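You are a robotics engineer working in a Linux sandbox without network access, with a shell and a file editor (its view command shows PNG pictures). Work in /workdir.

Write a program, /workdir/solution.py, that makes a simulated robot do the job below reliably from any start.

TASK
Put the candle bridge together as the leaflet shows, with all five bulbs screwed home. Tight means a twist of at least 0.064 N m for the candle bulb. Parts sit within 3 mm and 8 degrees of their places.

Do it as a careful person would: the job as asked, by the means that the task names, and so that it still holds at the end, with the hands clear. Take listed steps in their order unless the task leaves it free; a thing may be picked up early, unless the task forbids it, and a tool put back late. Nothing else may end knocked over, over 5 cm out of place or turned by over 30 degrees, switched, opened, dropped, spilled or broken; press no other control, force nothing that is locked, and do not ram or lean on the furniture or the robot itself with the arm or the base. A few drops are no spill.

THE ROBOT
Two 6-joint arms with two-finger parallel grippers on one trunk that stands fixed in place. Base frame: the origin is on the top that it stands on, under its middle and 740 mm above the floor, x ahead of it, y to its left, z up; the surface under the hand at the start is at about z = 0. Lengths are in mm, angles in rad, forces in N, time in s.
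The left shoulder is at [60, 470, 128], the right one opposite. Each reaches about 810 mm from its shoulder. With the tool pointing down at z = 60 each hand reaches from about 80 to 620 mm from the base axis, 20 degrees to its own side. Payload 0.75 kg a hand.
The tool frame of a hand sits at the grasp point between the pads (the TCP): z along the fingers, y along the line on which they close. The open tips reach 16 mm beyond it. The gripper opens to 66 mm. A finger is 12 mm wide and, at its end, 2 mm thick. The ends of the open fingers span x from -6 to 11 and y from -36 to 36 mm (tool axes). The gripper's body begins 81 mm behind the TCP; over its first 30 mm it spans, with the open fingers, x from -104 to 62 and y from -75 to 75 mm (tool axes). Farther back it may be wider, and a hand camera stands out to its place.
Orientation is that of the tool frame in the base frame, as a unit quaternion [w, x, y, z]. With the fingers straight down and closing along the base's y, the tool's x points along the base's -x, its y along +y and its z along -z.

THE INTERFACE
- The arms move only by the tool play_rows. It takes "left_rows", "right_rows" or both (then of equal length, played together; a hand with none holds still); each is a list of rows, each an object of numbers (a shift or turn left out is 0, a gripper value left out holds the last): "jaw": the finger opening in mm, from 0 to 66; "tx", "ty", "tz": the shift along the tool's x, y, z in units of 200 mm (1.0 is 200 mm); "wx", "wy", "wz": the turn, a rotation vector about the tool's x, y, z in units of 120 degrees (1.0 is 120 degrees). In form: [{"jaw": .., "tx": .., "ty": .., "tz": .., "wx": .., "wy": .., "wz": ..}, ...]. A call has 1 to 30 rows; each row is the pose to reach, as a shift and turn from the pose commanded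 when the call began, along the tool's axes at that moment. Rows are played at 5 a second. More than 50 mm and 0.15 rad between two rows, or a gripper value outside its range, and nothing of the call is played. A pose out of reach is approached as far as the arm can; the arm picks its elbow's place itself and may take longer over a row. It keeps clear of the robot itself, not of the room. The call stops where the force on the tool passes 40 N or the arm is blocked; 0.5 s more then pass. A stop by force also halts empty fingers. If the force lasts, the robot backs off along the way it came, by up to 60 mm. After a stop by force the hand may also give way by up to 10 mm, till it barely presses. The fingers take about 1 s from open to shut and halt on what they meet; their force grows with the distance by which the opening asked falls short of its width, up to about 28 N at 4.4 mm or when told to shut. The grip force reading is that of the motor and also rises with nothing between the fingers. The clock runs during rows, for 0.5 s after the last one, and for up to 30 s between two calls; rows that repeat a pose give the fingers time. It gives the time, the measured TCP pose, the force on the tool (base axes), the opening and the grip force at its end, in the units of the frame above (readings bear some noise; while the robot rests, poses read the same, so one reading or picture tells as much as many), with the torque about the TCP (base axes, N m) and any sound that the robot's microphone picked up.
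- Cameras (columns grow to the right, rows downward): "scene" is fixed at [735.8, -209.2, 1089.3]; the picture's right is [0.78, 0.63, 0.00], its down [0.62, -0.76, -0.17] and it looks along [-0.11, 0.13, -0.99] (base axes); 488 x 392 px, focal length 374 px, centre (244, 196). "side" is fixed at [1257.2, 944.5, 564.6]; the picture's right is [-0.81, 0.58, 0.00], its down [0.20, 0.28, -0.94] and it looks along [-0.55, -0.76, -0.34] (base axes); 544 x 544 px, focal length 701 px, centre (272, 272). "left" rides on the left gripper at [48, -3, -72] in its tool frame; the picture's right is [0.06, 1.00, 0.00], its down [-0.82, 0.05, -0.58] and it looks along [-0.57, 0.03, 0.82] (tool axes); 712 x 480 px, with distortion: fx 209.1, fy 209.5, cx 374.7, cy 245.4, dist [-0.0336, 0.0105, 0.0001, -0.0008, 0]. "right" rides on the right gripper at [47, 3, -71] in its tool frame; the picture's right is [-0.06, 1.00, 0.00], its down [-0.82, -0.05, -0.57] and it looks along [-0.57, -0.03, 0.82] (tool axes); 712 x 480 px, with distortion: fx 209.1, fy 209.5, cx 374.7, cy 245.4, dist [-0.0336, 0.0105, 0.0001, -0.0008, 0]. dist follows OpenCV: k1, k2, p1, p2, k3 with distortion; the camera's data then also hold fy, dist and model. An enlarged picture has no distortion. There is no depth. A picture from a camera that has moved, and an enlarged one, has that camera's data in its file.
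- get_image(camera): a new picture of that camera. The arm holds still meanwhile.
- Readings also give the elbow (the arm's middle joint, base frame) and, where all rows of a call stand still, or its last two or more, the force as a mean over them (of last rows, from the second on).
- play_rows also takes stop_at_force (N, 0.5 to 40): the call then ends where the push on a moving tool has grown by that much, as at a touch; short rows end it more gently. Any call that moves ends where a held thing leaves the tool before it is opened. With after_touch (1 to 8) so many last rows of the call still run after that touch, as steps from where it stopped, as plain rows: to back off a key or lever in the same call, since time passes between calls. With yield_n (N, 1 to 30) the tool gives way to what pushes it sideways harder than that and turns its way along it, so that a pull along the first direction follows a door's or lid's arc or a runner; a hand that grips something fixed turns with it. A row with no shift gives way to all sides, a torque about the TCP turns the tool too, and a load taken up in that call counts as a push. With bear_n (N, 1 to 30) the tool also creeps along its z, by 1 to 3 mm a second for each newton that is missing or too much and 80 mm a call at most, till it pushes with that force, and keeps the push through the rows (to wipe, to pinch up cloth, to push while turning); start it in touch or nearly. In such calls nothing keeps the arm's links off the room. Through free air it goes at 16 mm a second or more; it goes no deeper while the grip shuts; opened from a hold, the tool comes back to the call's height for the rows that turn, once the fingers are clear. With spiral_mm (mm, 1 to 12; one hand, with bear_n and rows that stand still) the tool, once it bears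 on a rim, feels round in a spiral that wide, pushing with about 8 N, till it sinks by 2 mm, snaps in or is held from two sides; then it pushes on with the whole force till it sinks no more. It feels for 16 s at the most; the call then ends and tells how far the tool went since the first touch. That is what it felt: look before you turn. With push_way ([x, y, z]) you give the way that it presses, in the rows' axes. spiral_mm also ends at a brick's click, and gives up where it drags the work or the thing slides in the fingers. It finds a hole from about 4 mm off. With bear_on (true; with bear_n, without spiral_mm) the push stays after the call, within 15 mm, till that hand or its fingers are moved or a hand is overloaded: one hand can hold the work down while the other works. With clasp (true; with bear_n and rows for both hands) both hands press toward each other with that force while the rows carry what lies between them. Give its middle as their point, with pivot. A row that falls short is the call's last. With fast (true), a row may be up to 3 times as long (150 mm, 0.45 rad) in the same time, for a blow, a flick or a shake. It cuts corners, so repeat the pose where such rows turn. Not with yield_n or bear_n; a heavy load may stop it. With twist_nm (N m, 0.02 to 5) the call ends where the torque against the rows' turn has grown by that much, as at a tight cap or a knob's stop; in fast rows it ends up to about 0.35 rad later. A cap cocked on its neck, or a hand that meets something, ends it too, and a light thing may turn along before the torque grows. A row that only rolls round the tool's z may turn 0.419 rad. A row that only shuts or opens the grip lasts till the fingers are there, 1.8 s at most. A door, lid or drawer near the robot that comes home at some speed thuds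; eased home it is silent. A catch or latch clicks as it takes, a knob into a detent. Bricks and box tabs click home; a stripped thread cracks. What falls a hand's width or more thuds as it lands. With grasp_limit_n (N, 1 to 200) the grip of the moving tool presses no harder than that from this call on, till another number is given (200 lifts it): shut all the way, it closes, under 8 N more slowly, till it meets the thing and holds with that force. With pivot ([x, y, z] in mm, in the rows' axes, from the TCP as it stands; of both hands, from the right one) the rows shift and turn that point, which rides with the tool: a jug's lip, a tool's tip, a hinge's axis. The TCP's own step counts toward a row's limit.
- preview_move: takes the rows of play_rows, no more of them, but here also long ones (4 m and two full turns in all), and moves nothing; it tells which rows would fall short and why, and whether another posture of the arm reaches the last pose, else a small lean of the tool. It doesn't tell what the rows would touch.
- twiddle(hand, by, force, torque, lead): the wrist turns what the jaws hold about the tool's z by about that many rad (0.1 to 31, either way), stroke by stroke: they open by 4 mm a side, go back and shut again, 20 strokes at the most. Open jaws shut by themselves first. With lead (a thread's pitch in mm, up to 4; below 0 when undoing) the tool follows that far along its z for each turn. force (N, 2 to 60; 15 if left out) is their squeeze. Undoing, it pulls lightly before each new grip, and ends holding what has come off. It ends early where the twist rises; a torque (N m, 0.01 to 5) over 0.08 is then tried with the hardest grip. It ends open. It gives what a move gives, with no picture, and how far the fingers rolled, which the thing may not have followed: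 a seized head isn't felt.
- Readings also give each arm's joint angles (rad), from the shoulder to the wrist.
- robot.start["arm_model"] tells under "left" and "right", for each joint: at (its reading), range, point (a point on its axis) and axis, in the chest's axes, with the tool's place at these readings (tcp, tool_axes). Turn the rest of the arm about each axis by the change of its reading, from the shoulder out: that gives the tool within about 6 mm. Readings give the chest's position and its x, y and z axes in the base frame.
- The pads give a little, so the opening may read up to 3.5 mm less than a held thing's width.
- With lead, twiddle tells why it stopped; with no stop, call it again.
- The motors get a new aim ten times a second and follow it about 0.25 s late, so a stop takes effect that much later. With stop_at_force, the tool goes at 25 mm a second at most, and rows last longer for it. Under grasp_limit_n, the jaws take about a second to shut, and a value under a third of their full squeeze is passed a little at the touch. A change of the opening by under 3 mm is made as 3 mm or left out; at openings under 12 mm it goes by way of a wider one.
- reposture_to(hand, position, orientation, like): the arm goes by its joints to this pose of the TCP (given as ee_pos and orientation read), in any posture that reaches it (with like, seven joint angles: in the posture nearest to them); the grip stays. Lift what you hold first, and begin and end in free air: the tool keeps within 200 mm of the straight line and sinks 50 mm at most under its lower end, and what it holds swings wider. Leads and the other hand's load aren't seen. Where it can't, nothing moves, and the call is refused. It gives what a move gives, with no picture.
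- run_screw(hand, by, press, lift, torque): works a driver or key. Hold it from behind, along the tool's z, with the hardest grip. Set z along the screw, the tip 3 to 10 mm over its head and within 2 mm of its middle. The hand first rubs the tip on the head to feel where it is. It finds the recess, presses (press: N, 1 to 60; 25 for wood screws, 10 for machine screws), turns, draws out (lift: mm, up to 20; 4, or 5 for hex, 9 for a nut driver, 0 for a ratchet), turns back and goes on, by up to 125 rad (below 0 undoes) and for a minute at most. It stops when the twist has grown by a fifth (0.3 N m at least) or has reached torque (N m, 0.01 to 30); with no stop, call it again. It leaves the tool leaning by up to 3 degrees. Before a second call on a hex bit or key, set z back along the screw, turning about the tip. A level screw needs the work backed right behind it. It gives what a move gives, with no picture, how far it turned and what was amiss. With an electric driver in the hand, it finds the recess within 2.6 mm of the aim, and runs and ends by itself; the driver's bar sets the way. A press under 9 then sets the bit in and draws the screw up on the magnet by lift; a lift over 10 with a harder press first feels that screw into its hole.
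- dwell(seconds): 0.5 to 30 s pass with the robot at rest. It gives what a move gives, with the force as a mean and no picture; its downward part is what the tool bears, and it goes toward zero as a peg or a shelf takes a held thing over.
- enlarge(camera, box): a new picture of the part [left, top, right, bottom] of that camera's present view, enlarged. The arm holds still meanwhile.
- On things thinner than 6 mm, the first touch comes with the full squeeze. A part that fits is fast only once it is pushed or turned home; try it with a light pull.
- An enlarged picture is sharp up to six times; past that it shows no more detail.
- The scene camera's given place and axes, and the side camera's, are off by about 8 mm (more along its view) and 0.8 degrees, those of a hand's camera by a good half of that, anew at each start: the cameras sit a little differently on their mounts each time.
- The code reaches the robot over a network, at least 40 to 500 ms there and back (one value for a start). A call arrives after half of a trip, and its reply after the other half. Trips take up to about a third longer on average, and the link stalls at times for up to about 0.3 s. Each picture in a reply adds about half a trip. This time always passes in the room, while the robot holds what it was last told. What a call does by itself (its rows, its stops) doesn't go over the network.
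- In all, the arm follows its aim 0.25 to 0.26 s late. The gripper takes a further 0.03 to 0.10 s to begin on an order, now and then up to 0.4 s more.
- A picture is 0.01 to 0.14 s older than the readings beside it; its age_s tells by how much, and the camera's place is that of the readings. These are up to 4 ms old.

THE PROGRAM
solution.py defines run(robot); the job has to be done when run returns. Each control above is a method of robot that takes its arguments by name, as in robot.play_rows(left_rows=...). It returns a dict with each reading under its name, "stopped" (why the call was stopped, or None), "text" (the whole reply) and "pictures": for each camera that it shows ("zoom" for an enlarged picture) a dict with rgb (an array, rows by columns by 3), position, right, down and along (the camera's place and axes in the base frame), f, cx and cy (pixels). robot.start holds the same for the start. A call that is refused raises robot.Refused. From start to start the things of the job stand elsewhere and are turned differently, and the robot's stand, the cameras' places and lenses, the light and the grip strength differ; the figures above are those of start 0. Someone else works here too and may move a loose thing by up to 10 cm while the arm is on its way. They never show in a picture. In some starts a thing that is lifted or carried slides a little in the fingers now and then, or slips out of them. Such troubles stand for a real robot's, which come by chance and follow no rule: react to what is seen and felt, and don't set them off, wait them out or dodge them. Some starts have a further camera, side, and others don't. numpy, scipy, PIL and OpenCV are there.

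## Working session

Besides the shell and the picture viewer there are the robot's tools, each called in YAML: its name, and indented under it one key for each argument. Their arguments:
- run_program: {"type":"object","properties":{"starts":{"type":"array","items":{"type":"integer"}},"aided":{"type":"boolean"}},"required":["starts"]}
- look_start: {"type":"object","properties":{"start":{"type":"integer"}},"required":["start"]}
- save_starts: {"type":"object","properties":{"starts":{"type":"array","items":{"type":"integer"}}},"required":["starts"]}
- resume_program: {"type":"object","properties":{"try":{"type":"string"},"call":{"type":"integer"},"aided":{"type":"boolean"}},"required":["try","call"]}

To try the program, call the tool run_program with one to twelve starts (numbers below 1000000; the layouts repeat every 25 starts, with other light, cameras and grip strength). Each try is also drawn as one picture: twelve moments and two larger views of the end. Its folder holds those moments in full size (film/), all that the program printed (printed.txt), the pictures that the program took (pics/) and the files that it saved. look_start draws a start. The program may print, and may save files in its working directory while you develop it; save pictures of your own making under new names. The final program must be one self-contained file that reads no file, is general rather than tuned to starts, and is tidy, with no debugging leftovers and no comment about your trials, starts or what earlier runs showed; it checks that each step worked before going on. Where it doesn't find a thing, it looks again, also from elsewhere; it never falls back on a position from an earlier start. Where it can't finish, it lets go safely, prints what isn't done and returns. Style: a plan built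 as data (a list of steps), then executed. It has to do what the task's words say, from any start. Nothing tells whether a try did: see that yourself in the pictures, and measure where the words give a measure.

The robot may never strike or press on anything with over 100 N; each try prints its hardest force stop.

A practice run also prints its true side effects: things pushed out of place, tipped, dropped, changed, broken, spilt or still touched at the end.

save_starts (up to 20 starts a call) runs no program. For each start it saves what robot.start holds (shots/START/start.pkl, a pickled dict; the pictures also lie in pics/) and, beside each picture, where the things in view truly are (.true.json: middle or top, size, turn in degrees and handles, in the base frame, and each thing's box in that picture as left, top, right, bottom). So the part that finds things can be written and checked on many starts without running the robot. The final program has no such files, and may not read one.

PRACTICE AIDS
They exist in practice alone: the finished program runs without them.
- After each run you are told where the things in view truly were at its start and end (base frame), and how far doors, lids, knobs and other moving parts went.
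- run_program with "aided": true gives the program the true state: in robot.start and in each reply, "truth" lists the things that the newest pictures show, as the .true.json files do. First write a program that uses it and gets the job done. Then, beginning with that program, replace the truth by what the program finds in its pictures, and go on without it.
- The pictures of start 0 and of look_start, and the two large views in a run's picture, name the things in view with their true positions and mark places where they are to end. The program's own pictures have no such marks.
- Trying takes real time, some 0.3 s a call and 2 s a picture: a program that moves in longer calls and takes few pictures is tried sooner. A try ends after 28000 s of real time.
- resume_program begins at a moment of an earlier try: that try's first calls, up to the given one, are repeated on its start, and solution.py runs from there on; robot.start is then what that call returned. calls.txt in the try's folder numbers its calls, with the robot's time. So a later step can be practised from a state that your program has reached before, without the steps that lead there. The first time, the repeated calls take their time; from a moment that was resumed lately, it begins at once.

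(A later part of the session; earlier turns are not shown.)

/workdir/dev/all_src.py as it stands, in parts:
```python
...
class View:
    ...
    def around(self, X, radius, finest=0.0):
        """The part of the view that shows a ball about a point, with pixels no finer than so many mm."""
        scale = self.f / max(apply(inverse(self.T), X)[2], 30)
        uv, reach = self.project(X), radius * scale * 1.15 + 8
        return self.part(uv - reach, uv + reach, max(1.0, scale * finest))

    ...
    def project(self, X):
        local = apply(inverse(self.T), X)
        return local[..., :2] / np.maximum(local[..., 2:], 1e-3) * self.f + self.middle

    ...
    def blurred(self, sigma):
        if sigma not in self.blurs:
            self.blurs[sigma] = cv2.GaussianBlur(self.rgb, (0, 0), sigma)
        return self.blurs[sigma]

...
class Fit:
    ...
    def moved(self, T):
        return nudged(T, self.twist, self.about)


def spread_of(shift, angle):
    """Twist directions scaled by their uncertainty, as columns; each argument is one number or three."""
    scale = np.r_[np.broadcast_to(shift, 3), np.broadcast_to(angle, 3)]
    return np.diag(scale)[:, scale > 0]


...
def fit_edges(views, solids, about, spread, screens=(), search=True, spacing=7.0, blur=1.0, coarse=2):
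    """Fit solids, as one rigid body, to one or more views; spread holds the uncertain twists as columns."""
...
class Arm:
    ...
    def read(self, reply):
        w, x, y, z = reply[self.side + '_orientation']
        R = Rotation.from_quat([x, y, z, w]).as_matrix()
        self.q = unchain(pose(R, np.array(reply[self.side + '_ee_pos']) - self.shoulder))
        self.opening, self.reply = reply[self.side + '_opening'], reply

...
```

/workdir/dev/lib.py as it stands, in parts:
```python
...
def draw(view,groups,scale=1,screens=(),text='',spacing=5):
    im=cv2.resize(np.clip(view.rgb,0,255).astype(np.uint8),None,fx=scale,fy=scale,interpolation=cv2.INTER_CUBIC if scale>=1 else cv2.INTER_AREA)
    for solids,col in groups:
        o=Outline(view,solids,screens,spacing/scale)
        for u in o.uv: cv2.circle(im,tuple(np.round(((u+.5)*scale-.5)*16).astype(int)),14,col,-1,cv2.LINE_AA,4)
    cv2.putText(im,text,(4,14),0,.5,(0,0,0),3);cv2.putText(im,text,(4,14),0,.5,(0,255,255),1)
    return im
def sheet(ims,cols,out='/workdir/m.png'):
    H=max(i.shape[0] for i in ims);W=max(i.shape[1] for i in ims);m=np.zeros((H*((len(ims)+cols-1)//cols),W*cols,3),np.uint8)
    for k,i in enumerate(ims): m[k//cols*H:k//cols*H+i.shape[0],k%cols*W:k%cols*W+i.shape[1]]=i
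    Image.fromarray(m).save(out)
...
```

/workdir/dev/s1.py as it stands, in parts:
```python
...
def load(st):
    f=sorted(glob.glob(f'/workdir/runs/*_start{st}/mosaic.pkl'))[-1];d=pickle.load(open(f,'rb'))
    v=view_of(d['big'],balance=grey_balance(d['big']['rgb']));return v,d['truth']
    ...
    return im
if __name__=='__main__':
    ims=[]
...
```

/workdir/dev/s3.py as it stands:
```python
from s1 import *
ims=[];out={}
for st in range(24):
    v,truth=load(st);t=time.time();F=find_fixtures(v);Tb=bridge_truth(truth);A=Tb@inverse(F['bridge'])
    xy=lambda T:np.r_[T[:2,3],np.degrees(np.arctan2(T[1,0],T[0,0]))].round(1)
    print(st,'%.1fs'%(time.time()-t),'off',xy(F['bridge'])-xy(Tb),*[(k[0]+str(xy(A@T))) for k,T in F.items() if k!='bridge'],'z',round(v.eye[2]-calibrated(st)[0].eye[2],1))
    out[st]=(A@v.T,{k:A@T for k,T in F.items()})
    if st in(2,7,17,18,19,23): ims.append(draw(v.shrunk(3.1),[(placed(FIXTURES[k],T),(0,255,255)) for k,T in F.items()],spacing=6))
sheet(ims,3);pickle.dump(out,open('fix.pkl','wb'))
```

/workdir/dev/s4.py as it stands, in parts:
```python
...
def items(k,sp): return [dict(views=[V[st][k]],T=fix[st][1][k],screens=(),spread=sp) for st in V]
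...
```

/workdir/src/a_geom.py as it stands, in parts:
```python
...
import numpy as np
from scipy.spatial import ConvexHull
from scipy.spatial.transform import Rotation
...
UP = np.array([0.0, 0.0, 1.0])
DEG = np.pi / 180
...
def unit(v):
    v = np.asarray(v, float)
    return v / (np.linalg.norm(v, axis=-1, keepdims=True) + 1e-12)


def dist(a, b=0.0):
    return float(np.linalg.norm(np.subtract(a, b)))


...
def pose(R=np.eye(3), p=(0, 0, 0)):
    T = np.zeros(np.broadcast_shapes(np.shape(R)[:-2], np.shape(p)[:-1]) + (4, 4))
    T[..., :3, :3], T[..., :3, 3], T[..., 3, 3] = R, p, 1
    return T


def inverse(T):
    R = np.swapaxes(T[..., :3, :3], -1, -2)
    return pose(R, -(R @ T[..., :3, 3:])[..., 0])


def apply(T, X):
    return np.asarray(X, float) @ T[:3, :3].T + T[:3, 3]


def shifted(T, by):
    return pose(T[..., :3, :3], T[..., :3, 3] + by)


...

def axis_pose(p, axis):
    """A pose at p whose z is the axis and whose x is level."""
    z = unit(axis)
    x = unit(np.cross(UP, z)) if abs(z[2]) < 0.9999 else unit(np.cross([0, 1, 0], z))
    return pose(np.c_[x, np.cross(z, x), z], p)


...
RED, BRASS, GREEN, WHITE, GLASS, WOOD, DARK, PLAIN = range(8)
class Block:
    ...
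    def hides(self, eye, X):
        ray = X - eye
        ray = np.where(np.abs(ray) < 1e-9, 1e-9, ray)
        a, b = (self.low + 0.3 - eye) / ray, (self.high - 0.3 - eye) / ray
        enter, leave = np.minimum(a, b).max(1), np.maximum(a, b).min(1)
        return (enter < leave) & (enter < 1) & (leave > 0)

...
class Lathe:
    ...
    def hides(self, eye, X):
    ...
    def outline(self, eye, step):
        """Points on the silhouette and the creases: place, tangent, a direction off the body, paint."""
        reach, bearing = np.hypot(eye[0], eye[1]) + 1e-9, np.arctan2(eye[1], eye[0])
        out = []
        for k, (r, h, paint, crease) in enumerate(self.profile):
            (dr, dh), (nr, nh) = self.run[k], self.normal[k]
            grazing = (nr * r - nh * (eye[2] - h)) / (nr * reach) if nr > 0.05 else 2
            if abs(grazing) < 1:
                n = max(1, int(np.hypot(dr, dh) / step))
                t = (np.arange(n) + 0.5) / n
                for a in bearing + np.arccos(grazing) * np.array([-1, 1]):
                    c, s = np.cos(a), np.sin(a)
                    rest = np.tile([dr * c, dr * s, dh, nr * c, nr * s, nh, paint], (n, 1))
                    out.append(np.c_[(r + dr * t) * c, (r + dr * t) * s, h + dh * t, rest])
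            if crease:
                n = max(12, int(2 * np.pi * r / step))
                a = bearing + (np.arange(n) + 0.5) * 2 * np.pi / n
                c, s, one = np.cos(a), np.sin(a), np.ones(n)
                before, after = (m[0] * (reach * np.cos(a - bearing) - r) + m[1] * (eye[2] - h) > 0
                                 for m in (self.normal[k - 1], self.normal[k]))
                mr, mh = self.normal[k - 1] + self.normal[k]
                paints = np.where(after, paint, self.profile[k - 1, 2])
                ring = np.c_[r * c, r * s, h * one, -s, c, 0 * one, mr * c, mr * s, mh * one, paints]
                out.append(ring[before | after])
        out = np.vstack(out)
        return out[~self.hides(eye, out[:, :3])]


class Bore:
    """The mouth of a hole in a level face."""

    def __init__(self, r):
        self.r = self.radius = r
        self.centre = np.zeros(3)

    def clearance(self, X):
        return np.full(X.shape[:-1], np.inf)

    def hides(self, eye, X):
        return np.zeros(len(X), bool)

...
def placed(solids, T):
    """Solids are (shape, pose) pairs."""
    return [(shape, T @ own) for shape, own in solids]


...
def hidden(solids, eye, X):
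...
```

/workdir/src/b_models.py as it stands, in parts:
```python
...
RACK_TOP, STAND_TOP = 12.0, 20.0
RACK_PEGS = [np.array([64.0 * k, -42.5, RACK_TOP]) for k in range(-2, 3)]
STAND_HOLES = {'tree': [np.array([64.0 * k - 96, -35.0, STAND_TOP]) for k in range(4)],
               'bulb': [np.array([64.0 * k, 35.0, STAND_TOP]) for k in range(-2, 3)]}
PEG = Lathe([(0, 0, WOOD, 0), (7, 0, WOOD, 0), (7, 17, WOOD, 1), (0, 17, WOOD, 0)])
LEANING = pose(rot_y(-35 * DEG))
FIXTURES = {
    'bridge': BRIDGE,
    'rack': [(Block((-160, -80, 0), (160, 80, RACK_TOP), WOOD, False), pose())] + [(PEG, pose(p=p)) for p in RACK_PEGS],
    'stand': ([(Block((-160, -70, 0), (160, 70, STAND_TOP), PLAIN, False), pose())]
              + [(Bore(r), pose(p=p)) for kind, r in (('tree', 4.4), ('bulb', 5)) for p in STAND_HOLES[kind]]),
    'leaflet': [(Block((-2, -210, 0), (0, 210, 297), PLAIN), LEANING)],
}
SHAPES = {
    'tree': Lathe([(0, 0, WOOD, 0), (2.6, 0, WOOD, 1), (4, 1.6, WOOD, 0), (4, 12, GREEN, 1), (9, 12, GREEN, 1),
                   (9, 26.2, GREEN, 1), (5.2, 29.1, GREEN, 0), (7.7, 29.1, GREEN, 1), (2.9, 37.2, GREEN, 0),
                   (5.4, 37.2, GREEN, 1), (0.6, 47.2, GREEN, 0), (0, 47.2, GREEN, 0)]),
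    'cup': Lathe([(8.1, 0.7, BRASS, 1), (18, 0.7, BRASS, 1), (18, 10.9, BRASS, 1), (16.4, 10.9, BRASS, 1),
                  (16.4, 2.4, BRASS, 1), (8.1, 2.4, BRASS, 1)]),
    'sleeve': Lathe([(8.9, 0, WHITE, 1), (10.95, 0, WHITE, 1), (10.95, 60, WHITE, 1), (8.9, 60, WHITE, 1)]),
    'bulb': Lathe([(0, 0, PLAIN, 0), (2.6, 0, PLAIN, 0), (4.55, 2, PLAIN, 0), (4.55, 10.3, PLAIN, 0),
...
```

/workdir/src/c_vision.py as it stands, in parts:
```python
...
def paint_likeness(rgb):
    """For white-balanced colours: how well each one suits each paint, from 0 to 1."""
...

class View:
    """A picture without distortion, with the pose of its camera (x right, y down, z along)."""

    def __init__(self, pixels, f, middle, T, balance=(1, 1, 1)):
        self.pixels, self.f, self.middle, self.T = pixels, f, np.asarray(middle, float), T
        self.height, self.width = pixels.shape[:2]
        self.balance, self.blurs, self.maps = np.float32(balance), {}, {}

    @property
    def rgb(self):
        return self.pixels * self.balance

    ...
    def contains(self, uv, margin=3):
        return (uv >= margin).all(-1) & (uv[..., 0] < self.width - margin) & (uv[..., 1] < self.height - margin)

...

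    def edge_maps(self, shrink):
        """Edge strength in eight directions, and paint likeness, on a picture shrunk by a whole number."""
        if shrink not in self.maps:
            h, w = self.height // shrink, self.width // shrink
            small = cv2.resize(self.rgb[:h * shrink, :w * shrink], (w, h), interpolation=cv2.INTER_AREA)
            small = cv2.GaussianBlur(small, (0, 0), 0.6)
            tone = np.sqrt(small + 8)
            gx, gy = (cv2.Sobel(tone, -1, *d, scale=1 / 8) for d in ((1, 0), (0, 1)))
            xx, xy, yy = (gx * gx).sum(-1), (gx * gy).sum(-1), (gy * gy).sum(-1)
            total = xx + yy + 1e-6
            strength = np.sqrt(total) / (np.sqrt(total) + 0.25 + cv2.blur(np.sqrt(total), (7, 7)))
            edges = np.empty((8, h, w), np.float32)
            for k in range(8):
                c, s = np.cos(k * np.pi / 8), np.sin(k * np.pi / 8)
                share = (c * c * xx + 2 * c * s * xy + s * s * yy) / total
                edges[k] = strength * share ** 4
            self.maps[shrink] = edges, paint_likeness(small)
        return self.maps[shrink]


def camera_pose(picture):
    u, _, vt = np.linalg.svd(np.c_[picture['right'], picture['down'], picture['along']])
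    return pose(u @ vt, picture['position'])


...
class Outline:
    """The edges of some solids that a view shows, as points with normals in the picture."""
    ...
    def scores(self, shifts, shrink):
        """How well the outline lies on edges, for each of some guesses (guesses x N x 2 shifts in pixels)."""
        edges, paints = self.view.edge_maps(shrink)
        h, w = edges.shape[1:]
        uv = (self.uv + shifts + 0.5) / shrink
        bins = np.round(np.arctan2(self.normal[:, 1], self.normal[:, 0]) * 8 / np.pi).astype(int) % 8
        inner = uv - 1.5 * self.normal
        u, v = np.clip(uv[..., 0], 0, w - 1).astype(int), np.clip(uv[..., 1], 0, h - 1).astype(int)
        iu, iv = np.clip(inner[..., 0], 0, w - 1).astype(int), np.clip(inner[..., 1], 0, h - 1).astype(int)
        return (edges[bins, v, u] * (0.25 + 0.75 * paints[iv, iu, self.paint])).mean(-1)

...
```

View /workdir/m.png

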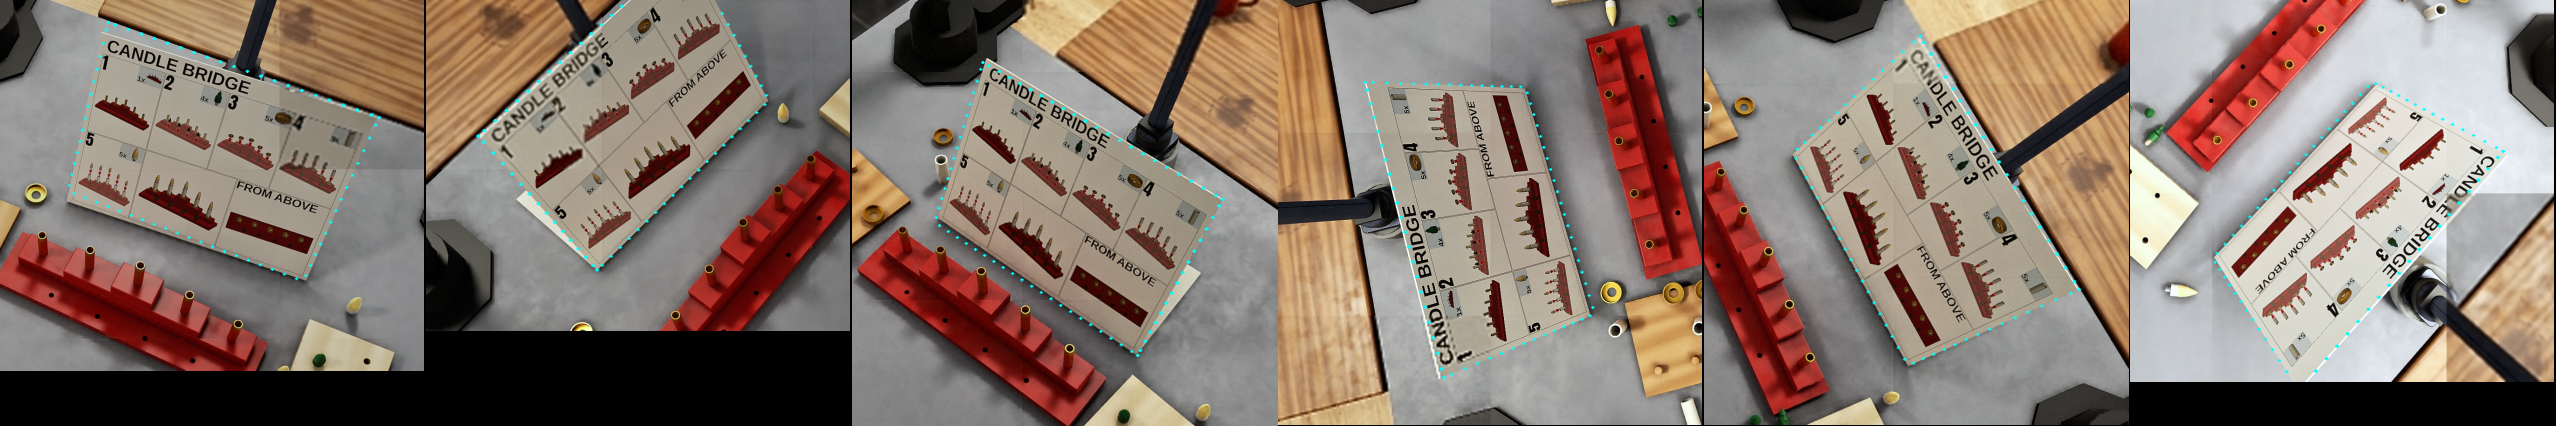

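```bash
cd /workdir; python3 - <<'E'
s=open('src/b_models.py').read()
s=s.replace("64.0 * k, -42.5,","64.0 * k, -40.0,").replace("(7, 0, WOOD, 0), (7, 17, WOOD, 1), (0, 17, WOOD, 0)","(6, 0, WOOD, 0), (6, 14.5, WOOD, 1), (0, 14.5, WOOD, 0)")
s=s.replace("-35 * DEG","-30 * DEG").replace("(-2, -210, 0), (0, 210, 297)","(-2, -211, 0), (0, 211, 304)").replace("('bulb', 5))","('bulb', 5.2))").replace("(-160, -80, 0), (160, 80, RACK_TOP)","(-159.8, -79.7, 0), (159.8, 79.7, RACK_TOP)")
open('src/b_models.py','w').write(s)
s=open('src/a_geom.py').read()
s=s.replace('''        out = np.vstack(out)
        return out[~self.hides(eye, out[:, :3])]
''','''        out = np.vstack(out)
        return out[~self.hides(eye, out[:, :3])]

    def skin(self, step):
        """Points spread evenly over the surface: place, normal, paint."""
        out = []
        for (r, h, paint, _), (dr, dh), (nr, nh) in zip(self.profile, self.run, self.normal):
            n = max(1, round(np.hypot(dr, dh) / step))
            for t in (np.arange(n) + 0.5) / n if r or dr else ():
                m = max(3, round(2 * np.pi * (r + dr * t) * np.hypot(dr, dh) / n / step ** 2))
                a = (np.arange(m) + len(out) * 0.382) * 2 * np.pi / m
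                c, s, one = np.cos(a), np.sin(a), np.ones(m)
                out.append(np.c_[(r + dr * t) * c, (r + dr * t) * s, (h + dh * t) * one, nr * c, nr * s, nh * one,
                                 paint * one])
        return np.vstack(out)
''')
s=s.replace('''def axis_pose(p, axis):
    """A pose at p whose z is the axis and whose x is level."""
    z = unit(axis)
    x = unit(np.cross(UP, z)) if abs(z[2]) < 0.9999 else unit(np.cross([0, 1, 0], z))
    return pose(np.c_[x, np.cross(z, x), z], p)
''','''def axis_pose(p, axis, towards=(1.0, 0.0, 1.3)):
    """Poses at p whose z is the axis and whose x points towards a direction as nearly as it can."""
    z = unit(axis)
    y = unit(np.cross(z, towards) + 1e-9 * np.cross(z, (0.3, 0.9, 0.2)))
    return pose(np.stack([np.cross(y, z), y, z], -1), p)
''')
open('src/a_geom.py','w').write(s)
E
cd dev; python3 s3.py | awk '{print $1,$(NF-4),$(NF-3),$(NF-2)}' | tr '\n' ';'; cat > s6.py <<'E'
from s1 import *
fix=pickle.load(open('fix.pkl','rb'));C={};KIND={'drip cup':'cup','candle sleeve':'sleeve','wooden tree':'tree','candle bulb':'bulb'}
for st in range(24):
    v,truth=load(st);v.T=fix[st][0]
    P=[(KIND[t['name']],pose(p=np.array(t['centre'])-SHAPES[KIND[t['name']]].centre)) for t in truth if t['name'] in KIND and t['tilt']<2]
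    for k,T in P:
        c=v.around(apply(T,SHAPES[k].centre),45);f=fit_edges([c],[(SHAPES[k],T)],T[:3,3].copy(),spread_of((1,1,0),0),search=False);T=f.moved(T)
        s=SHAPES[k].skin(1.5);X=apply(T,s[:,:3]);w=((v.eye-X)*s[:,3:6]).sum(1)/1100;ok=(w>np.random.rand(len(w)))&(w>.3)&~hidden([(SHAPES[k],T)],v.eye,X)&(X[:,2]>(21 if k in('tree','bulb') else 0))
        col=cv2.remap(c.blurred(.7),c.project(X[ok])[None].astype(np.float32),None,1)[0]
        for p in np.unique(s[ok,6]): C.setdefault((k,int(p)),[]).append(col[s[ok,6]==p])
ims=[]
for k,c in C.items():
    c=np.vstack(c)+6;F=np.c_[np.log(c[:,0]/c[:,1]),np.log(c[:,2]/c[:,1]),np.log(c[:,1])];print(k,len(c),np.percentile(F,[5,25,50,75,95],axis=0).T.round(2).tolist())
    if len(c)<3000: continue
    im=np.zeros((600,400,3),np.uint8)+60
    im[np.clip(((1.0-F[:,0])*160).astype(int),0,299),np.clip(((F[:,1]+2.2)*160).astype(int),0,399)]=np.clip(c-6,0,255)
    im[300+np.clip(((5.7-F[:,2])*90).astype(int),0,299),np.clip(((F[:,1]+2.2)*160).astype(int),0,399)]=np.clip(c-6,0,255)
    im[160,::4]=255;im[::4,352]=255;ims.append(im)
sheet(ims,5)
E
python3 s6.py
```

```text
0 l[254.4 28.6 -1.5];1 l[295.5 19.2 3.2];2 l[287.8 -60.5 -10.8];3 l[286.5 -26.6 3.4];4 l[306.7 -21.9 4.9];5 l[287.7 113.8 5.1];6 l[319.2 12. 10.9];7 l[261.7 -70. -1.5];8 -84.3 -2. ];9 l[278.3 69.8 -3.4];10 l[260.7 37.7 -0.8];11 l[267.9 45. 0.4];12 l[285.5 100.6 5.9];13 49.2 -1. ];14 l[262.1 -55.1 -2.1];15 l[304.3 68.6 -8.3];16 l[285.1 -10.8 -5.1];17 l[334.7 24.6 5.1];18 l[322.4 -17.3 -12.3];19 l[278.1 -52.9 3.7];20 l[271. 22.5 1.4];21 l[281.6 68.1 -7.3];22 l[276.6 -30.2 -3.7];23 l[287.5 4.4 -0.1];('sleeve', 3) 31156 [[-0.02, 0.04, 0.11, 0.17, 0.26], [-0.39, -0.26, -0.2, -0.12, -0.04], [3.3, 4.53, 4.92, 5.22, 5.53]]
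('cup', 1) 38550 [[0.0, 0.2, 0.3, 0.43, 0.79], [-1.72, -1.32, -1.09, -0.86, -0.41], [3.46, 4.36, 4.87, 5.14, 5.48]]
('tree', 2) 12089 [[-1.07, -0.94, -0.81, -0.53, -0.12], [-1.04, -0.92, -0.83, -0.68, -0.42], [3.53, 3.83, 4.07, 4.32, 4.65]]
('bulb', 3) 65 [[0.07, 0.09, 0.12, 0.15, 0.2], [-0.52, -0.4, -0.32, -0.25, -0.2], [4.53, 4.82, 5.03, 5.15, 5.25]]
('bulb', 4) 1503 [[0.07, 0.1, 0.13, 0.17, 0.21], [-0.74, -0.68, -0.63, -0.57, -0.45], [4.82, 5.02, 5.13, 5.27, 5.41]]
```

View /workdir/m.png

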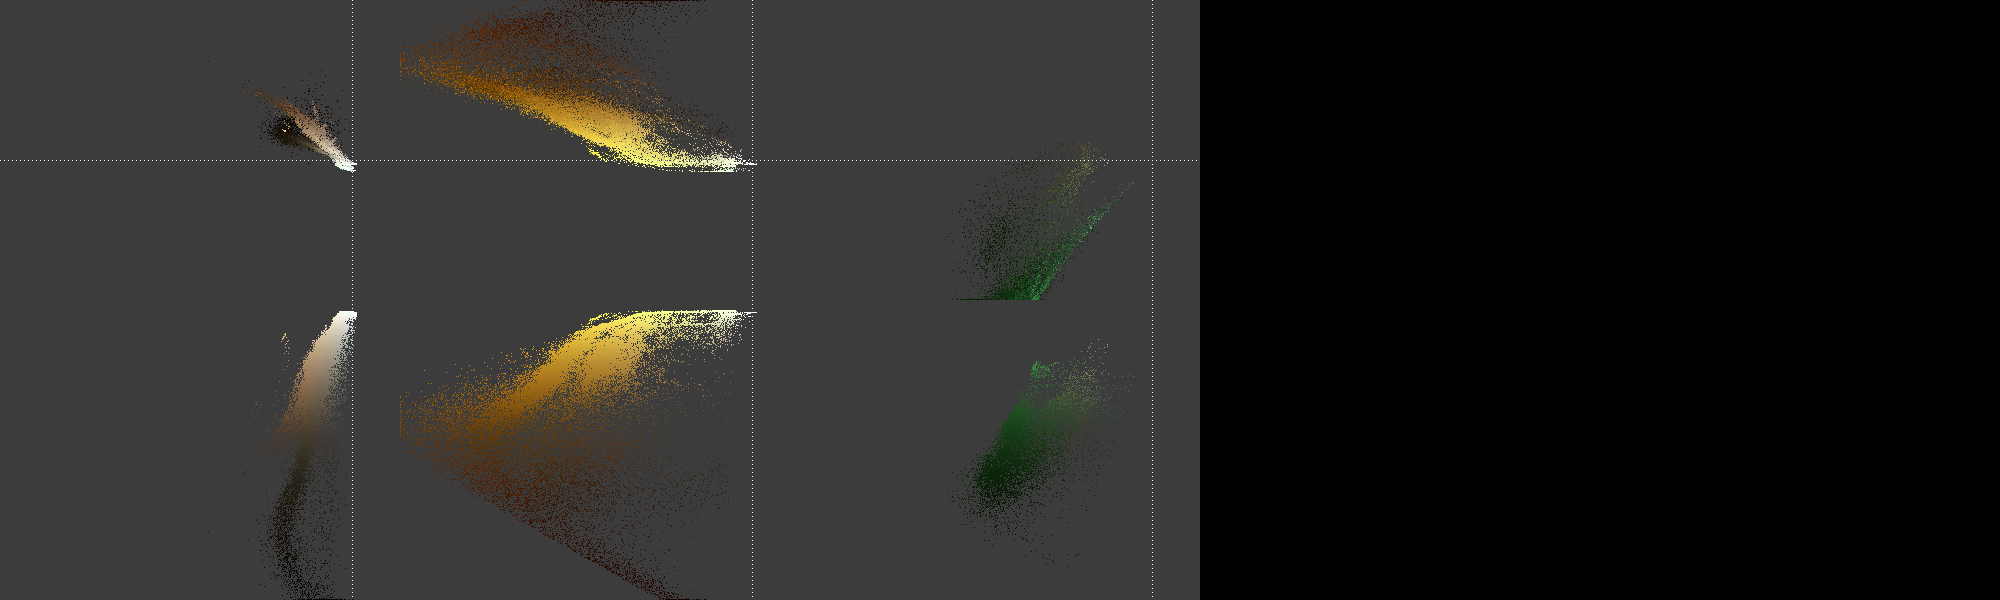

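```bash
cd /workdir; python3 - <<'E'
s=open('src/c_vision.py').read()
a=s.index("    def edge_maps(self");b=s.index("def camera_pose")
s=s[:a]+'''    def edge_maps(self, shrink):
        """Edge strength in eight directions, and paint likeness, on a picture shrunk by a whole number."""
        if shrink not in self.maps:
            h, w = self.height // shrink, self.width // shrink
            small = cv2.resize(self.rgb[:h * shrink, :w * shrink], (w, h), interpolation=cv2.INTER_AREA)
            small = cv2.GaussianBlur(small, (0, 0), 0.6)
            self.maps[shrink] = directed_edges(small), paint_likeness(small)
        return self.maps[shrink]


'''+s[b:]
s=s.replace('''class View:
''','''def directed_edges(rgb):
    """Edge strength from 0 to 1 for eight directions of the normal."""
    tone = np.sqrt(rgb + 8)
    gx, gy = (cv2.Sobel(tone, -1, *d, scale=1 / 8) for d in ((1, 0), (0, 1)))
    xx, xy, yy = (gx * gx).sum(-1), (gx * gy).sum(-1), (gy * gy).sum(-1)
    total = xx + yy + 1e-6
    strength = np.sqrt(total) / (np.sqrt(total) + 0.25 + cv2.blur(np.sqrt(total), (7, 7)))
    edges = np.empty((8,) + total.shape, np.float32)
    for k in range(8):
        c, s = float(np.cos(k * np.pi / 8)), float(np.sin(k * np.pi / 8))
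        edges[k] = strength * np.square(np.square((c * c * xx + 2 * c * s * xy + s * s * yy) / total))
    return edges


def direction_bins(normal):
    return np.round(np.arctan2(normal[..., 1], normal[..., 0]) * 8 / np.pi).astype(int) % 8


class View:
''')
s=s.replace("        bins = np.round(np.arctan2(self.normal[:, 1], self.normal[:, 0]) * 8 / np.pi).astype(int) % 8\n","        bins = direction_bins(self.normal)\n")
open('src/c_vision.py','w').write(s)
s=open('src/b_models.py').read()
s=s.replace("(10.95, 60, WHITE, 1), (8.9, 60, WHITE, 1)])","(10.95, 60, WHITE, 1), (8.9, 60, DARK, 1)])")
open('src/b_models.py','w').write(s)
E
cat > src/f_parts.py <<'E'


# ---------------------------------------------------------------- finding the loose parts

# Colours are binned by log(red / green), log(blue / green) and log(green).
COLOUR_LOW, COLOUR_STEP = np.float32([-1.4, -2.2, 2.4]), np.float32([0.04, 0.05, 0.16])
COLOUR_BINS = (64, 52, 21)
# Each paint's shades from dark to light in those terms, and how far it strays from them.
SHADES = {
    WHITE: ([(0.22, -0.36, 4.3), (0.1, -0.2, 5.0), (0.04, -0.1, 5.35), (0, -0.02, 5.55)], (0.05, 0.07, 0.2)),
    BRASS: ([(0.8, -1.0, 3.3), (0.48, -1.45, 4.3), (0.27, -1.15, 4.95), (0.12, -0.75, 5.4), (0, -0.2, 5.55)],
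            (0.11, 0.25, 0.2)),
    GREEN: ([(-0.5, -0.75, 3.3), (-0.9, -0.87, 4.0), (-0.65, -0.6, 4.8)], (0.25, 0.16, 0.3)),
    GLASS: ([(0.22, -0.75, 4.5), (0.13, -0.63, 5.13), (0.02, -0.35, 5.5)], (0.06, 0.1, 0.2)),
    DARK: ([(0.1, -0.35, 2.8), (0.15, -0.4, 3.6), (0.1, -0.3, 4.5)], (0.15, 0.18, 0.3)),
    WOOD: ([(0.25, -0.55, 4.3), (0.12, -0.35, 5.3)], (0.12, 0.16, 0.3)),
}
SEED_PAINTS = {'tree': GREEN, 'cup': BRASS, 'sleeve': WHITE, 'bulb': GLASS}
TABLE, RACK, STAND, BASE, OTHER = range(5)


def colour_bins(rgb):
    r, g, b = np.moveaxis(np.log(rgb + 6), -1, 0)
    cells = ((np.stack([r - g, b - g, g], -1) - COLOUR_LOW) / COLOUR_STEP).astype(np.int16)
    return np.ravel_multi_index(np.moveaxis(cells, -1, 0), COLOUR_BINS, mode='clip')


def paint_density(shades, stray):
    cells = (np.indices(COLOUR_BINS).reshape(3, -1).T + 0.5) * COLOUR_STEP + COLOUR_LOW
    line = np.vstack([np.linspace(a, b, 5) for a, b in zip(shades, shades[1:])])
    density = sum(np.exp(-0.5 * (((cells - shade) / stray) ** 2).sum(1)) for shade in line)
    return (density / density.sum()).astype(np.float32)


DENSITIES = {paint: paint_density(*shades) for paint, shades in SHADES.items()}


class Terrain:
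    """The height and the kind of the surface over each millimetre of the table, with the fixtures alone."""

    LOW, SIZE = np.array([0.0, -800.0]), (900, 1600)

    def __init__(self, fixtures):
        self.heights, self.labels = np.zeros(self.SIZE, np.uint8), np.zeros(self.SIZE, np.uint8)
        for name, label in (('rack', RACK), ('stand', STAND), ('bridge', BASE)):
            for shape, T in placed(FIXTURES[name], fixtures[name]):
                if not isinstance(shape, Bore):
                    corners = apply(T, shape.corners)
                    rim = cv2.convexHull(np.int32((corners[:, :2] - self.LOW)[:, ::-1] * 16 - 8))
                    cv2.fillConvexPoly(self.heights, rim, round(corners[:, 2].max()), shift=4)
                    cv2.fillConvexPoly(self.labels, rim, label if isinstance(shape, Block) else OTHER, shift=4)
        self.supports = cv2.erode(self.heights, np.ones((5, 5), np.uint8))

    def cells(self, X):
        i = np.clip(X[..., 0] - self.LOW[0], 0, self.SIZE[0] - 1).astype(np.int32)
        return i * self.SIZE[1] + np.clip(X[..., 1] - self.LOW[1], 0, self.SIZE[1] - 1).astype(np.int32)

    def cast(self, eye, rays):
        """Where falling rays first meet the surface, and its kind there."""
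        slope = rays / np.minimum(rays[..., 2:], -0.05)
        z = np.zeros(rays.shape[:-1], np.float32)
        for level in np.r_[2:24:2, 24:160:4]:
            z[self.heights.take(self.cells(eye + slope * (level - eye[2]))) >= level] = level
        X = eye + slope * (z[..., None] - eye[2])
        return X, self.labels.take(self.cells(X))


class Stencil:
    """Points on a shape's outline and on its face as seen from each angle to its axis, from its middle."""

    STEP, EDGES, SPOTS = 7.5 * DEG, 48, 40

    def __init__(self, shape):
        skin = shape.skin(1.5)
        points, tangents, paints, weights = [], [], [], []
        for angle in np.arange(25) * self.STEP:
            towards = np.array([np.sin(angle), 0, np.cos(angle)])
            eye = shape.centre + 500 * towards
            edge = shape.outline(eye, 1.0)
            edge = edge[edge[:, 9] != PLAIN]
            lengths = np.linalg.norm(np.cross(unit(edge[:, 3:6]), towards), axis=1)
            areas = np.maximum(skin[:, 3:6] @ towards, 0) * ~shape.hides(eye, skin[:, :3] + 0.4 * skin[:, 3:6]) * 1.5 ** 2
            edge, face = (rows[np.searchsorted(np.cumsum(w), (np.arange(n) + 0.5) / n * w.sum())]
                          for rows, w, n in ((edge, lengths, self.EDGES), (skin, areas, self.SPOTS)))
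            points.append(np.vstack([edge[:, :3], face[:, :3], edge[:, :3] + unit(edge[:, 3:6])]) - shape.centre)
            paints.append(face[:, 6].astype(int))
            weights.append(np.r_[np.full(self.EDGES, lengths.sum() / self.EDGES / 8),
                                 np.full(self.SPOTS, areas.sum() / self.SPOTS / 40)])
        self.points, self.paints, self.weights = np.float32(points), np.array(paints), np.float32(weights)
        outer = shape.skin(4.0)
        outer = outer[(outer[:, :2] * outer[:, 3:5]).sum(1) > 0]
        self.hull = np.float32(np.vstack([shape.corners, outer[:, :3]]) - shape.centre)

    def resting_height(self, terrain, centres, axes):
        """The height of the middle when the shape is let down onto the terrain without turning."""
        X = self.hull @ np.swapaxes(axis_pose(centres, axes, -UP)[:, :3, :3], 1, 2).astype(np.float32)
        return (terrain.supports.take(terrain.cells(X + np.float32(centres[:, None]))) - X[..., 2]).max(1)


STENCILS = {kind: Stencil(shape) for kind, shape in SHAPES.items()}


class Part:
    """A part: T is its pose, with z along its axis; seat is the place on the bridge that it is in, if any."""

    def __init__(self, kind, T, score=0.0):
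        self.kind, self.shape, self.T, self.score = kind, SHAPES[kind], T, score
        self.seat, self.failures = None, 0

    @property
    def centre(self):
        return apply(self.T, self.shape.centre)

    @property
    def axis(self):
        return self.T[:3, 2]

    @property
    def solid(self):
        return self.shape, self.T


def directions(tilt, bearing):
    return np.stack(np.broadcast_arrays(np.sin(tilt) * np.cos(bearing), np.sin(tilt) * np.sin(bearing), np.cos(tilt)), -1)


SLANTS = np.array([(tilt * DEG, 2 * np.pi * k / n) for tilt, n in
                   ((0, 1), (20, 10), (36, 14), (54, 18), (72, 20), (90, 24), (110, 20), (145, 12), (180, 1))
                   for k in range(n)])
STEEPEST = {'tree': 120 * DEG, 'cup': np.pi, 'sleeve': 90 * DEG, 'bulb': 120 * DEG}


class Evidence:
    """For each pixel of a view, how much its colour and its edges speak for a part rather than for what is known."""

    def __init__(self, view, terrain, fixtures, screens, expected=()):
        self.view, self.terrain = view, terrain
        size = (view.width, view.height)
        rays = view.rays(np.moveaxis(np.mgrid[:view.height:3, :view.width:3][::-1], 0, -1) + 1)
        X, labels = terrain.cast(view.eye, rays)
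        blind = hidden(screens, view.eye, X.reshape(-1, 3)).reshape(labels.shape) | (unit(rays)[..., 2] > -0.15)
        self.places = X
        self.floor, labels, blind = (cv2.resize(a, None, fx=3, fy=3, interpolation=cv2.INTER_NEAREST)[:size[1], :size[0]]
                                     for a in (np.float32(X[..., 2]), labels, np.uint8(blind)))
        self.floor = cv2.erode(self.floor, np.ones((3, 3)))
        bins = colour_bins(view.blurred(0.6))
        plain = (blind == 0) & (self.cover([part.solid for part in expected], 2) == 0)
        usual = np.zeros(bins.shape, np.float32)
        for label in range(OTHER + 1):
            counts = np.bincount(bins[plain & (labels == label)], minlength=np.prod(COLOUR_BINS))
            density = gaussian_filter(np.float32(counts.reshape(COLOUR_BINS)), (0.7, 0.7, 1.2)) / (counts.sum() + 50)
            near = cv2.dilate(np.uint8(labels == label), np.ones((7, 7))) > 0
            usual = np.maximum(usual, density.take(bins) * near * (8 if label == OTHER else 1))
        self.colours = np.zeros((8,) + bins.shape, np.float32)
        for paint, density in DENSITIES.items():
            self.colours[paint] = np.clip(np.log((density.take(bins) + 1e-5) / (usual + 4e-5)) / 2.5, -1, 1)
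        self.edges = np.minimum(directed_edges(view.blurred(0.6)) / 0.22 - 1, 1.3)
        self.explain_edges(fixtures)
        self.blind = blind > 0
        self.colours[:, self.blind], self.edges[:, self.blind] = 0, 0
        self.broad = np.array([cv2.dilate(e, np.ones((3, 3))) - 0.3 for e in self.edges])

    def cover(self, solids, grown):
        mask = np.zeros((self.view.height, self.view.width), np.uint8)
        for shape, T in solids:
            if apply(inverse(self.view.T), T[:3, 3])[2] > 60:
                uv = np.clip(self.view.project(apply(T, shape.corners)), -2000, 4000)
                cv2.fillConvexPoly(mask, cv2.convexHull(np.int32(uv * 16)), 1, shift=4)
        return cv2.dilate(mask, np.ones((2 * grown + 1,) * 2))

    def explain_edges(self, solids):
        outline = Outline(self.view, solids, spacing=2.0)
        u, v = np.round(outline.uv).astype(int).T
        marks = np.zeros(self.edges.shape, np.uint8)
        for step in (-1, 0, 1):
            marks[(direction_bins(outline.normal) + step) % 8, v, u] = 1
        for edges, mark in zip(self.edges, marks):
            np.minimum(edges, -0.1, out=edges, where=cv2.dilate(mark, np.ones((5, 5))) > 0)

    def explain(self, parts):
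        mask = self.cover([part.solid for part in parts], 1) > 0
        for maps in (self.colours, self.edges, self.broad):
            maps[:, mask] = -0.15

    def scores(self, kind, centres, axes, broad=False):
        """The evidence for a part at each of some poses, and the most that it could be."""
        view, stencil, n = self.view, STENCILS[kind], Stencil.EDGES
        towards = unit(view.eye - centres)
        k = np.round(np.arccos(np.clip((towards * axes).sum(1), -1, 1)) / Stencil.STEP).astype(int)
        T = axis_pose(centres, axes, towards)
        M = np.concatenate([(inverse(view.T) @ T)[:, :3], T[:, 2:3]], 1).astype(np.float32)
        X = stencil.points[k] @ np.swapaxes(M[..., :3], 1, 2) + M[:, None, :, 3]
        uv = X[..., :2] / np.maximum(X[..., 2:3], 1) * np.float32(view.f) + np.float32(view.middle + 0.5)
        bins = direction_bins((uv[:, -n:] - uv[:, :n])[..., ::-1] * np.float32([1, -1]))
        uv, z = uv[:, :-n], X[:, :-n, 3]
        u, v = np.clip(uv[..., 0], 0, view.width - 1).astype(int), np.clip(uv[..., 1], 0, view.height - 1).astype(int)
        pixels, layer = v * view.width + u, view.width * view.height
        seen = np.concatenate([(self.broad if broad else self.edges).take(pixels[:, :n] + bins * layer),
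                               self.colours.take(pixels[:, n:] + stencil.paints[k] * layer)], 1)
        shown = view.contains(uv, 1) & (broad | (z > self.floor.take(pixels) - 3)) & ~self.blind.take(pixels)
        return (np.where(shown, seen, -0.1) * stencil.weights[k]).sum(1), (shown * stencil.weights[k]).sum(1)

    def seeds(self, kind, around, radius):
        scale = self.view.f / dist(around, self.view.eye)
        strength = cv2.GaussianBlur(np.maximum(self.colours[SEED_PAINTS[kind]], -0.1), (0, 0),
                                    (8 if kind == 'cup' else 4.5) * scale)
        width = 2 * int(8 * scale) + 1
        v, u = np.nonzero((strength >= cv2.dilate(strength, np.ones((width, width)))) & (strength > 0.12))
        order = np.argsort(-strength[v, u])
        X = self.places[v[order] // 3, u[order] // 3]
        return X[np.linalg.norm((X - around)[:, :2], axis=1) < radius][:14]

    def rested(self, kind, guesses):
        """Middles, axes and scores for guesses (x, y, tilt, bearing) let down on the terrain; wobbly ones lose."""
        stencil, centres = STENCILS[kind], np.c_[guesses[:, :2], np.zeros(len(guesses))]
        axes = directions(guesses[:, 2], guesses[:, 3])
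        heights = [stencil.resting_height(self.terrain, centres, directions(guesses[:, 2] + change, guesses[:, 3]))
                   for change in (0, -0.12, 0.12)]
        centres[:, 2] = heights[0]
        wobble = np.maximum(heights[0] - np.minimum(heights[1], heights[2]), 0) * (np.sin(guesses[:, 2]) > 0.01)
        upright = np.sin(guesses[:, 2]) < 0.01
        overhang = heights[0] - np.abs(axes[:, 2]) * SHAPES[kind].centre[2] - self.support_near(centres, SHAPES[kind].r)
        score = self.scores(kind, centres, axes)[0]
        return centres, axes, score - np.minimum(6 * wobble, 6) - np.where(upright, 6 * (overhang > 3), 1.5)

    def support_near(self, centres, r):
        ring = np.array([(0, 0, 0), (1, 0, 0), (-1, 0, 0), (0, 1, 0), (0, -1, 0)]) * 3.0
        return self.terrain.heights.take(self.terrain.cells(centres[:, None] + ring)).max(1)

    def best_at(self, kind, seed):
        """The part of a kind that best suits what is seen about a point of the terrain."""
        rng, shape, eye = np.random.default_rng(0), SHAPES[kind], self.view.eye
        slants = SLANTS[SLANTS[:, 0] <= STEEPEST[kind] + 1e-6]
        slants = np.vstack([np.repeat(slants, 9, 0), np.repeat(slants[np.sin(slants[:, 0]) < 0.01], 80, 0)])
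        axes, ray = directions(*slants.T), (seed - eye) / (seed[2] - eye[2])
        rise = np.abs(axes[:, 2]) * shape.centre[2] + np.sin(slants[:, 0]) * shape.r
        centres = seed + ray * rise[:, None] + rng.normal(size=axes.shape) * (4.5, 4.5, 0)
        centres += axes * (rng.normal(size=(len(axes), 1)) * 0.25 - 0.2 * (kind == 'bulb')) * shape.centre[2]
        score = self.scores(kind, centres, axes, True)[0]
        best = None
        for upright in (True, False):
            k = np.nonzero((np.sin(slants[:, 0]) < 0.01) == upright)[0]
            k = k[np.argsort(-score[k])[:5 if upright else 12]]
            if score[k[0]] < 2:
                continue
            levels = np.unique(self.terrain.heights.take(self.terrain.cells(seed + rng.normal(size=(30, 3)) * 12)))[:4]
            guesses = np.vstack([np.c_[(centres[k] + ray * (level + rise[k] - centres[k, 2])[:, None])[:, :2], slants[k]]
                                 for level in levels])
            for scatter in (2.2, 1.6, 1.0, 0.6) if upright else (2.5, 2.2, 1.8, 1.3, 0.9, 0.6):
                guesses = np.repeat(guesses, max(2, (50 if upright else 100) // len(guesses)), 0)
                swing = 0 if upright else 0.05
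                guesses[1:] += rng.normal(size=guesses[1:].shape) * scatter * (1, 1, swing, swing * 1.3)
                middles, tried, worth = self.rested(kind, guesses)
                order = np.argsort(-worth)
                guesses, top = guesses[order[:10 if scatter > 1.5 else 4]], order[0]
            if best is None or worth[top] > best.score:
                best = Part(kind, axis_pose(middles[top] - tried[top] * shape.centre[2], tried[top]), worth[top])
        return best

    def rate(self, part):
        score, most = self.scores(part.kind, part.centre[None], part.axis[None])
        return float(score[0]), float(most[0])

    def best_near(self, part):
        """A part that is known but for a small shift."""
        shifts = np.array(list(itertools.product(np.arange(-2.4, 2.5, 0.8), np.arange(-2.4, 2.5, 0.8), [0])))
        score = self.scores(part.kind, part.centre + shifts, np.tile(part.axis, (len(shifts), 1)))[0]
        return Part(part.kind, shifted(part.T, shifts[np.argmax(score)]), score.max() + 1.0)

    def find(self, around, radius, likely=(), kinds=tuple(SHAPES), least=4.0):
        """The parts within a radius, the plainest first; each one takes its evidence away from the others."""
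        rivals = [self.best_near(part) for part in likely]
        rivals += [self.best_at(kind, seed) for kind in kinds for seed in self.seeds(kind, around, radius + 15)]
        rivals, found = [part for part in rivals if part], []
        while rivals:
            best = max(rivals, key=lambda part: part.score)
            if best.score < least:
                break
            rivals.remove(best)
            near = [part for part in rivals if dist(part.centre, best.centre) < 90]
            before = [self.rate(part)[0] for part in near]
            best.share = best.score / (self.rate(best)[1] + 3)
            self.explain([best])
            found.append(best)
            for part, old in zip(near, before):
                part.score += self.rate(part)[0] - old
        return found
E
sed -i 's/^from scipy.spatial import ConvexHull/from scipy.ndimage import gaussian_filter\nfrom scipy.spatial import ConvexHull/' src/a_geom.py
cd dev; cat > s7.py <<'E'
from s1 import *
fix=pickle.load(open('fix.pkl','rb'));KIND={'drip cup':'cup','candle sleeve':'sleeve','wooden tree':'tree','candle bulb':'bulb'}
COL={'tree':(255,0,255),'cup':(0,0,255),'sleeve':(0,255,0),'bulb':(255,0,0)}
def survey(st):
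    v,truth=load(st);v.T,F=fix[st];ter=Terrain(F);fx=[s for k in('bridge','rack','stand') for s in placed(FIXTURES[k],F[k])];lf=placed(FIXTURES['leaflet'],F['leaflet'])
    parts=[];evs=[]
    for name in('rack','stand'):
        c=F[name][:3,3]-(30,0,0);ev=Evidence(v.around(c,270,.9),ter,fx,lf);ev.explain(parts)
        likely=[Part(k,F['stand']@pose(p=p-(0,0,11))) for k in STAND_HOLES for p in STAND_HOLES[k]] if name=='stand' else []
        parts+=ev.find(c,270,likely);evs.append(ev)
    return v,truth,F,parts,evs
if __name__=='__main__':
    ims=[];res={}
    for st in map(int,sys.argv[1:]):
        t=time.time();v,truth,F,parts,evs=survey(st);s='%d %.1fs '%(st,time.time()-t);res[st]=[(p.kind,p.T,p.score) for p in parts]
        for k,n in(('tree',4),('cup',5),('sleeve',5),('bulb',5)):
            P=sorted([p for p in parts if p.kind==k],key=lambda p:-p.score);s+=k[0]+':'+','.join('%d'%p.score for p in P[n-2:n])+'|'+','.join('%d'%p.score for p in P[n:n+1])+(' FEW' if len(P)<n else '')+' '
        for t in truth:
            if t['name'] in KIND:
                p=min([p for p in parts if p.kind==KIND[t['name']]],key=lambda p:dist(p.centre,t['centre']));tl=np.degrees(np.arccos(p.axis[2]))
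                if dist(p.centre,t['centre'])>5 or abs(tl-t['tilt'])>12: s+='\n    %s %s t%d got %s t%d s%d'%(p.kind,np.int_(t['centre']),t['tilt'],(p.centre-t['centre']).round(),tl,p.score)
        print(s,flush=True)
        if len(sys.argv)<8:
          for ev in evs:
            im=draw(ev.view,[([p.solid],COL[p.kind]) for p in parts],1,spacing=3,text=str(st))
            for p in parts: cv2.putText(im,'%d'%p.score,tuple(np.int_(ev.view.project(p.centre)+(14,-10))),0,.4,(0,255,255),1)
            ims.append(im[70:-70,70:-70])
    if ims: sheet(ims,4)
    else: pickle.dump(res,open('parts.pkl','wb'))
E
python3 s7.py 0 5 12 23
```

```text
Traceback (most recent call last):
  File "/workdir/dev/s7.py", line 1, in <module>
    from s1 import *
  File "/workdir/dev/s1.py", line 1, in <module>
    from lib import *
  File "/workdir/dev/lib.py", line 3, in <module>
    exec(compile(''.join(open(f).read() for f in sorted(glob.glob('/workdir/src/*.py'))),'/workdir/dev/all_src.py','exec'))
    ~~~~^^^^^^^^^^^^^^^^^^^^^^^^^^^^^^^^^^^^^^^^^^^^^^^^^^^^^^^^^^^^^^^^^^^^^^^^^^^^^^^^^^^^^^^^^^^^^^^^^^^^^^^^^^^^^^^^^^^
  File "/workdir/dev/all_src.py", line 1015, in <module>
  File "/workdir/dev/all_src.py", line 998, in __init__
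  File "/workdir/dev/all_src.py", line 998, in <genexpr>
IndexError: index 0 is out of bounds for axis 0 with size 0
```

View /workdir/m.png

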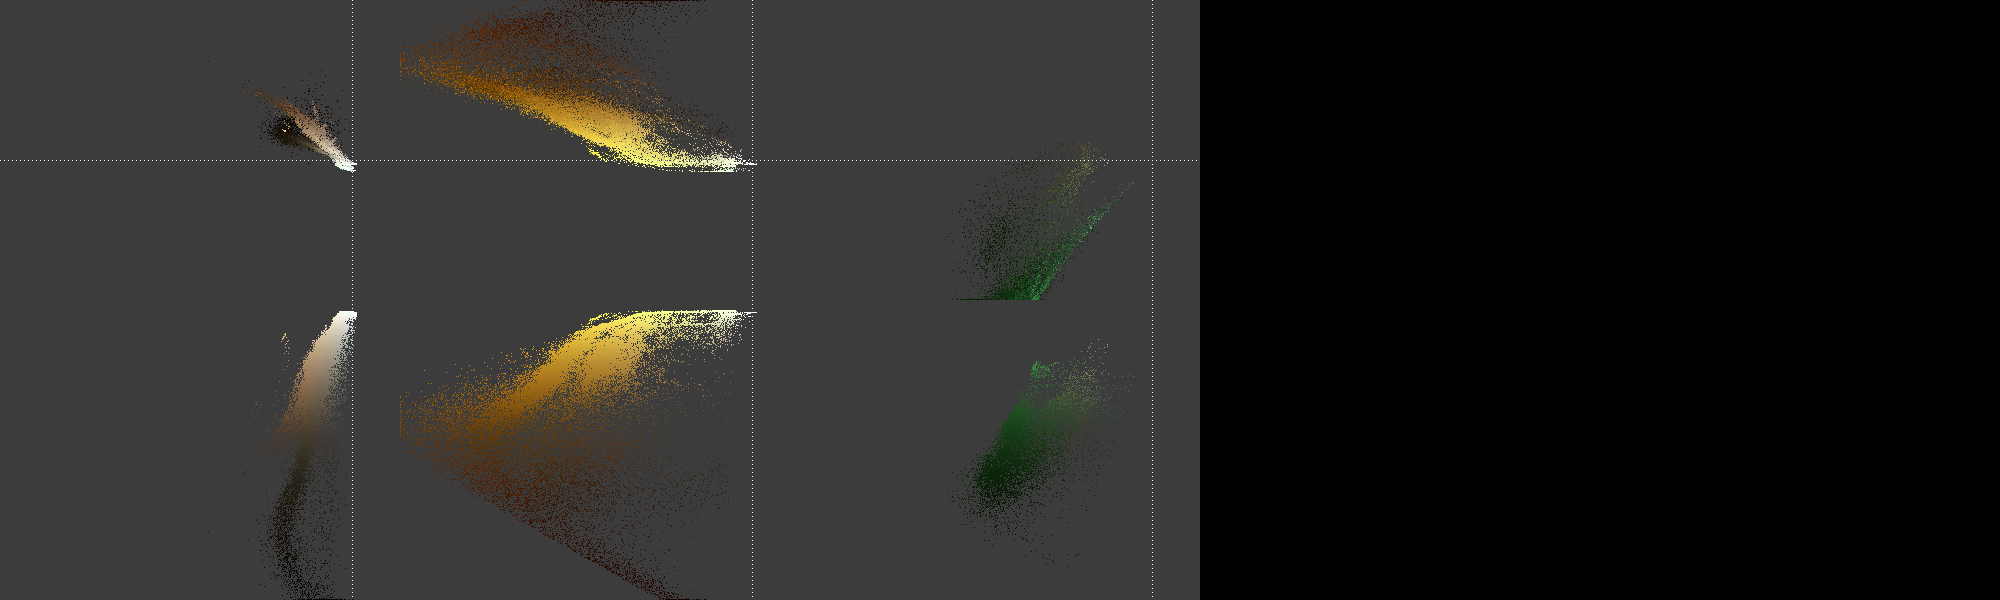

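```bash
cd /workdir; sed -i '/edge = edge\[edge\[:, 9\] != PLAIN\]/d' src/f_parts.py; cd dev; python3 s7.py 0 5 12 23
```

```text
Traceback (most recent call last):
  File "/workdir/dev/s7.py", line 1, in <module>
    from s1 import *
  File "/workdir/dev/s1.py", line 1, in <module>
    from lib import *
  File "/workdir/dev/lib.py", line 3, in <module>
    exec(compile(''.join(open(f).read() for f in sorted(glob.glob('/workdir/src/*.py'))),'/workdir/dev/all_src.py','exec'))
    ~~~~^^^^^^^^^^^^^^^^^^^^^^^^^^^^^^^^^^^^^^^^^^^^^^^^^^^^^^^^^^^^^^^^^^^^^^^^^^^^^^^^^^^^^^^^^^^^^^^^^^^^^^^^^^^^^^^^^^^
  File "/workdir/dev/all_src.py", line 1014, in <module>
  File "/workdir/dev/all_src.py", line 997, in __init__
  File "/workdir/dev/all_src.py", line 997, in <genexpr>
IndexError: index 0 is out of bounds for axis 0 with size 0
```

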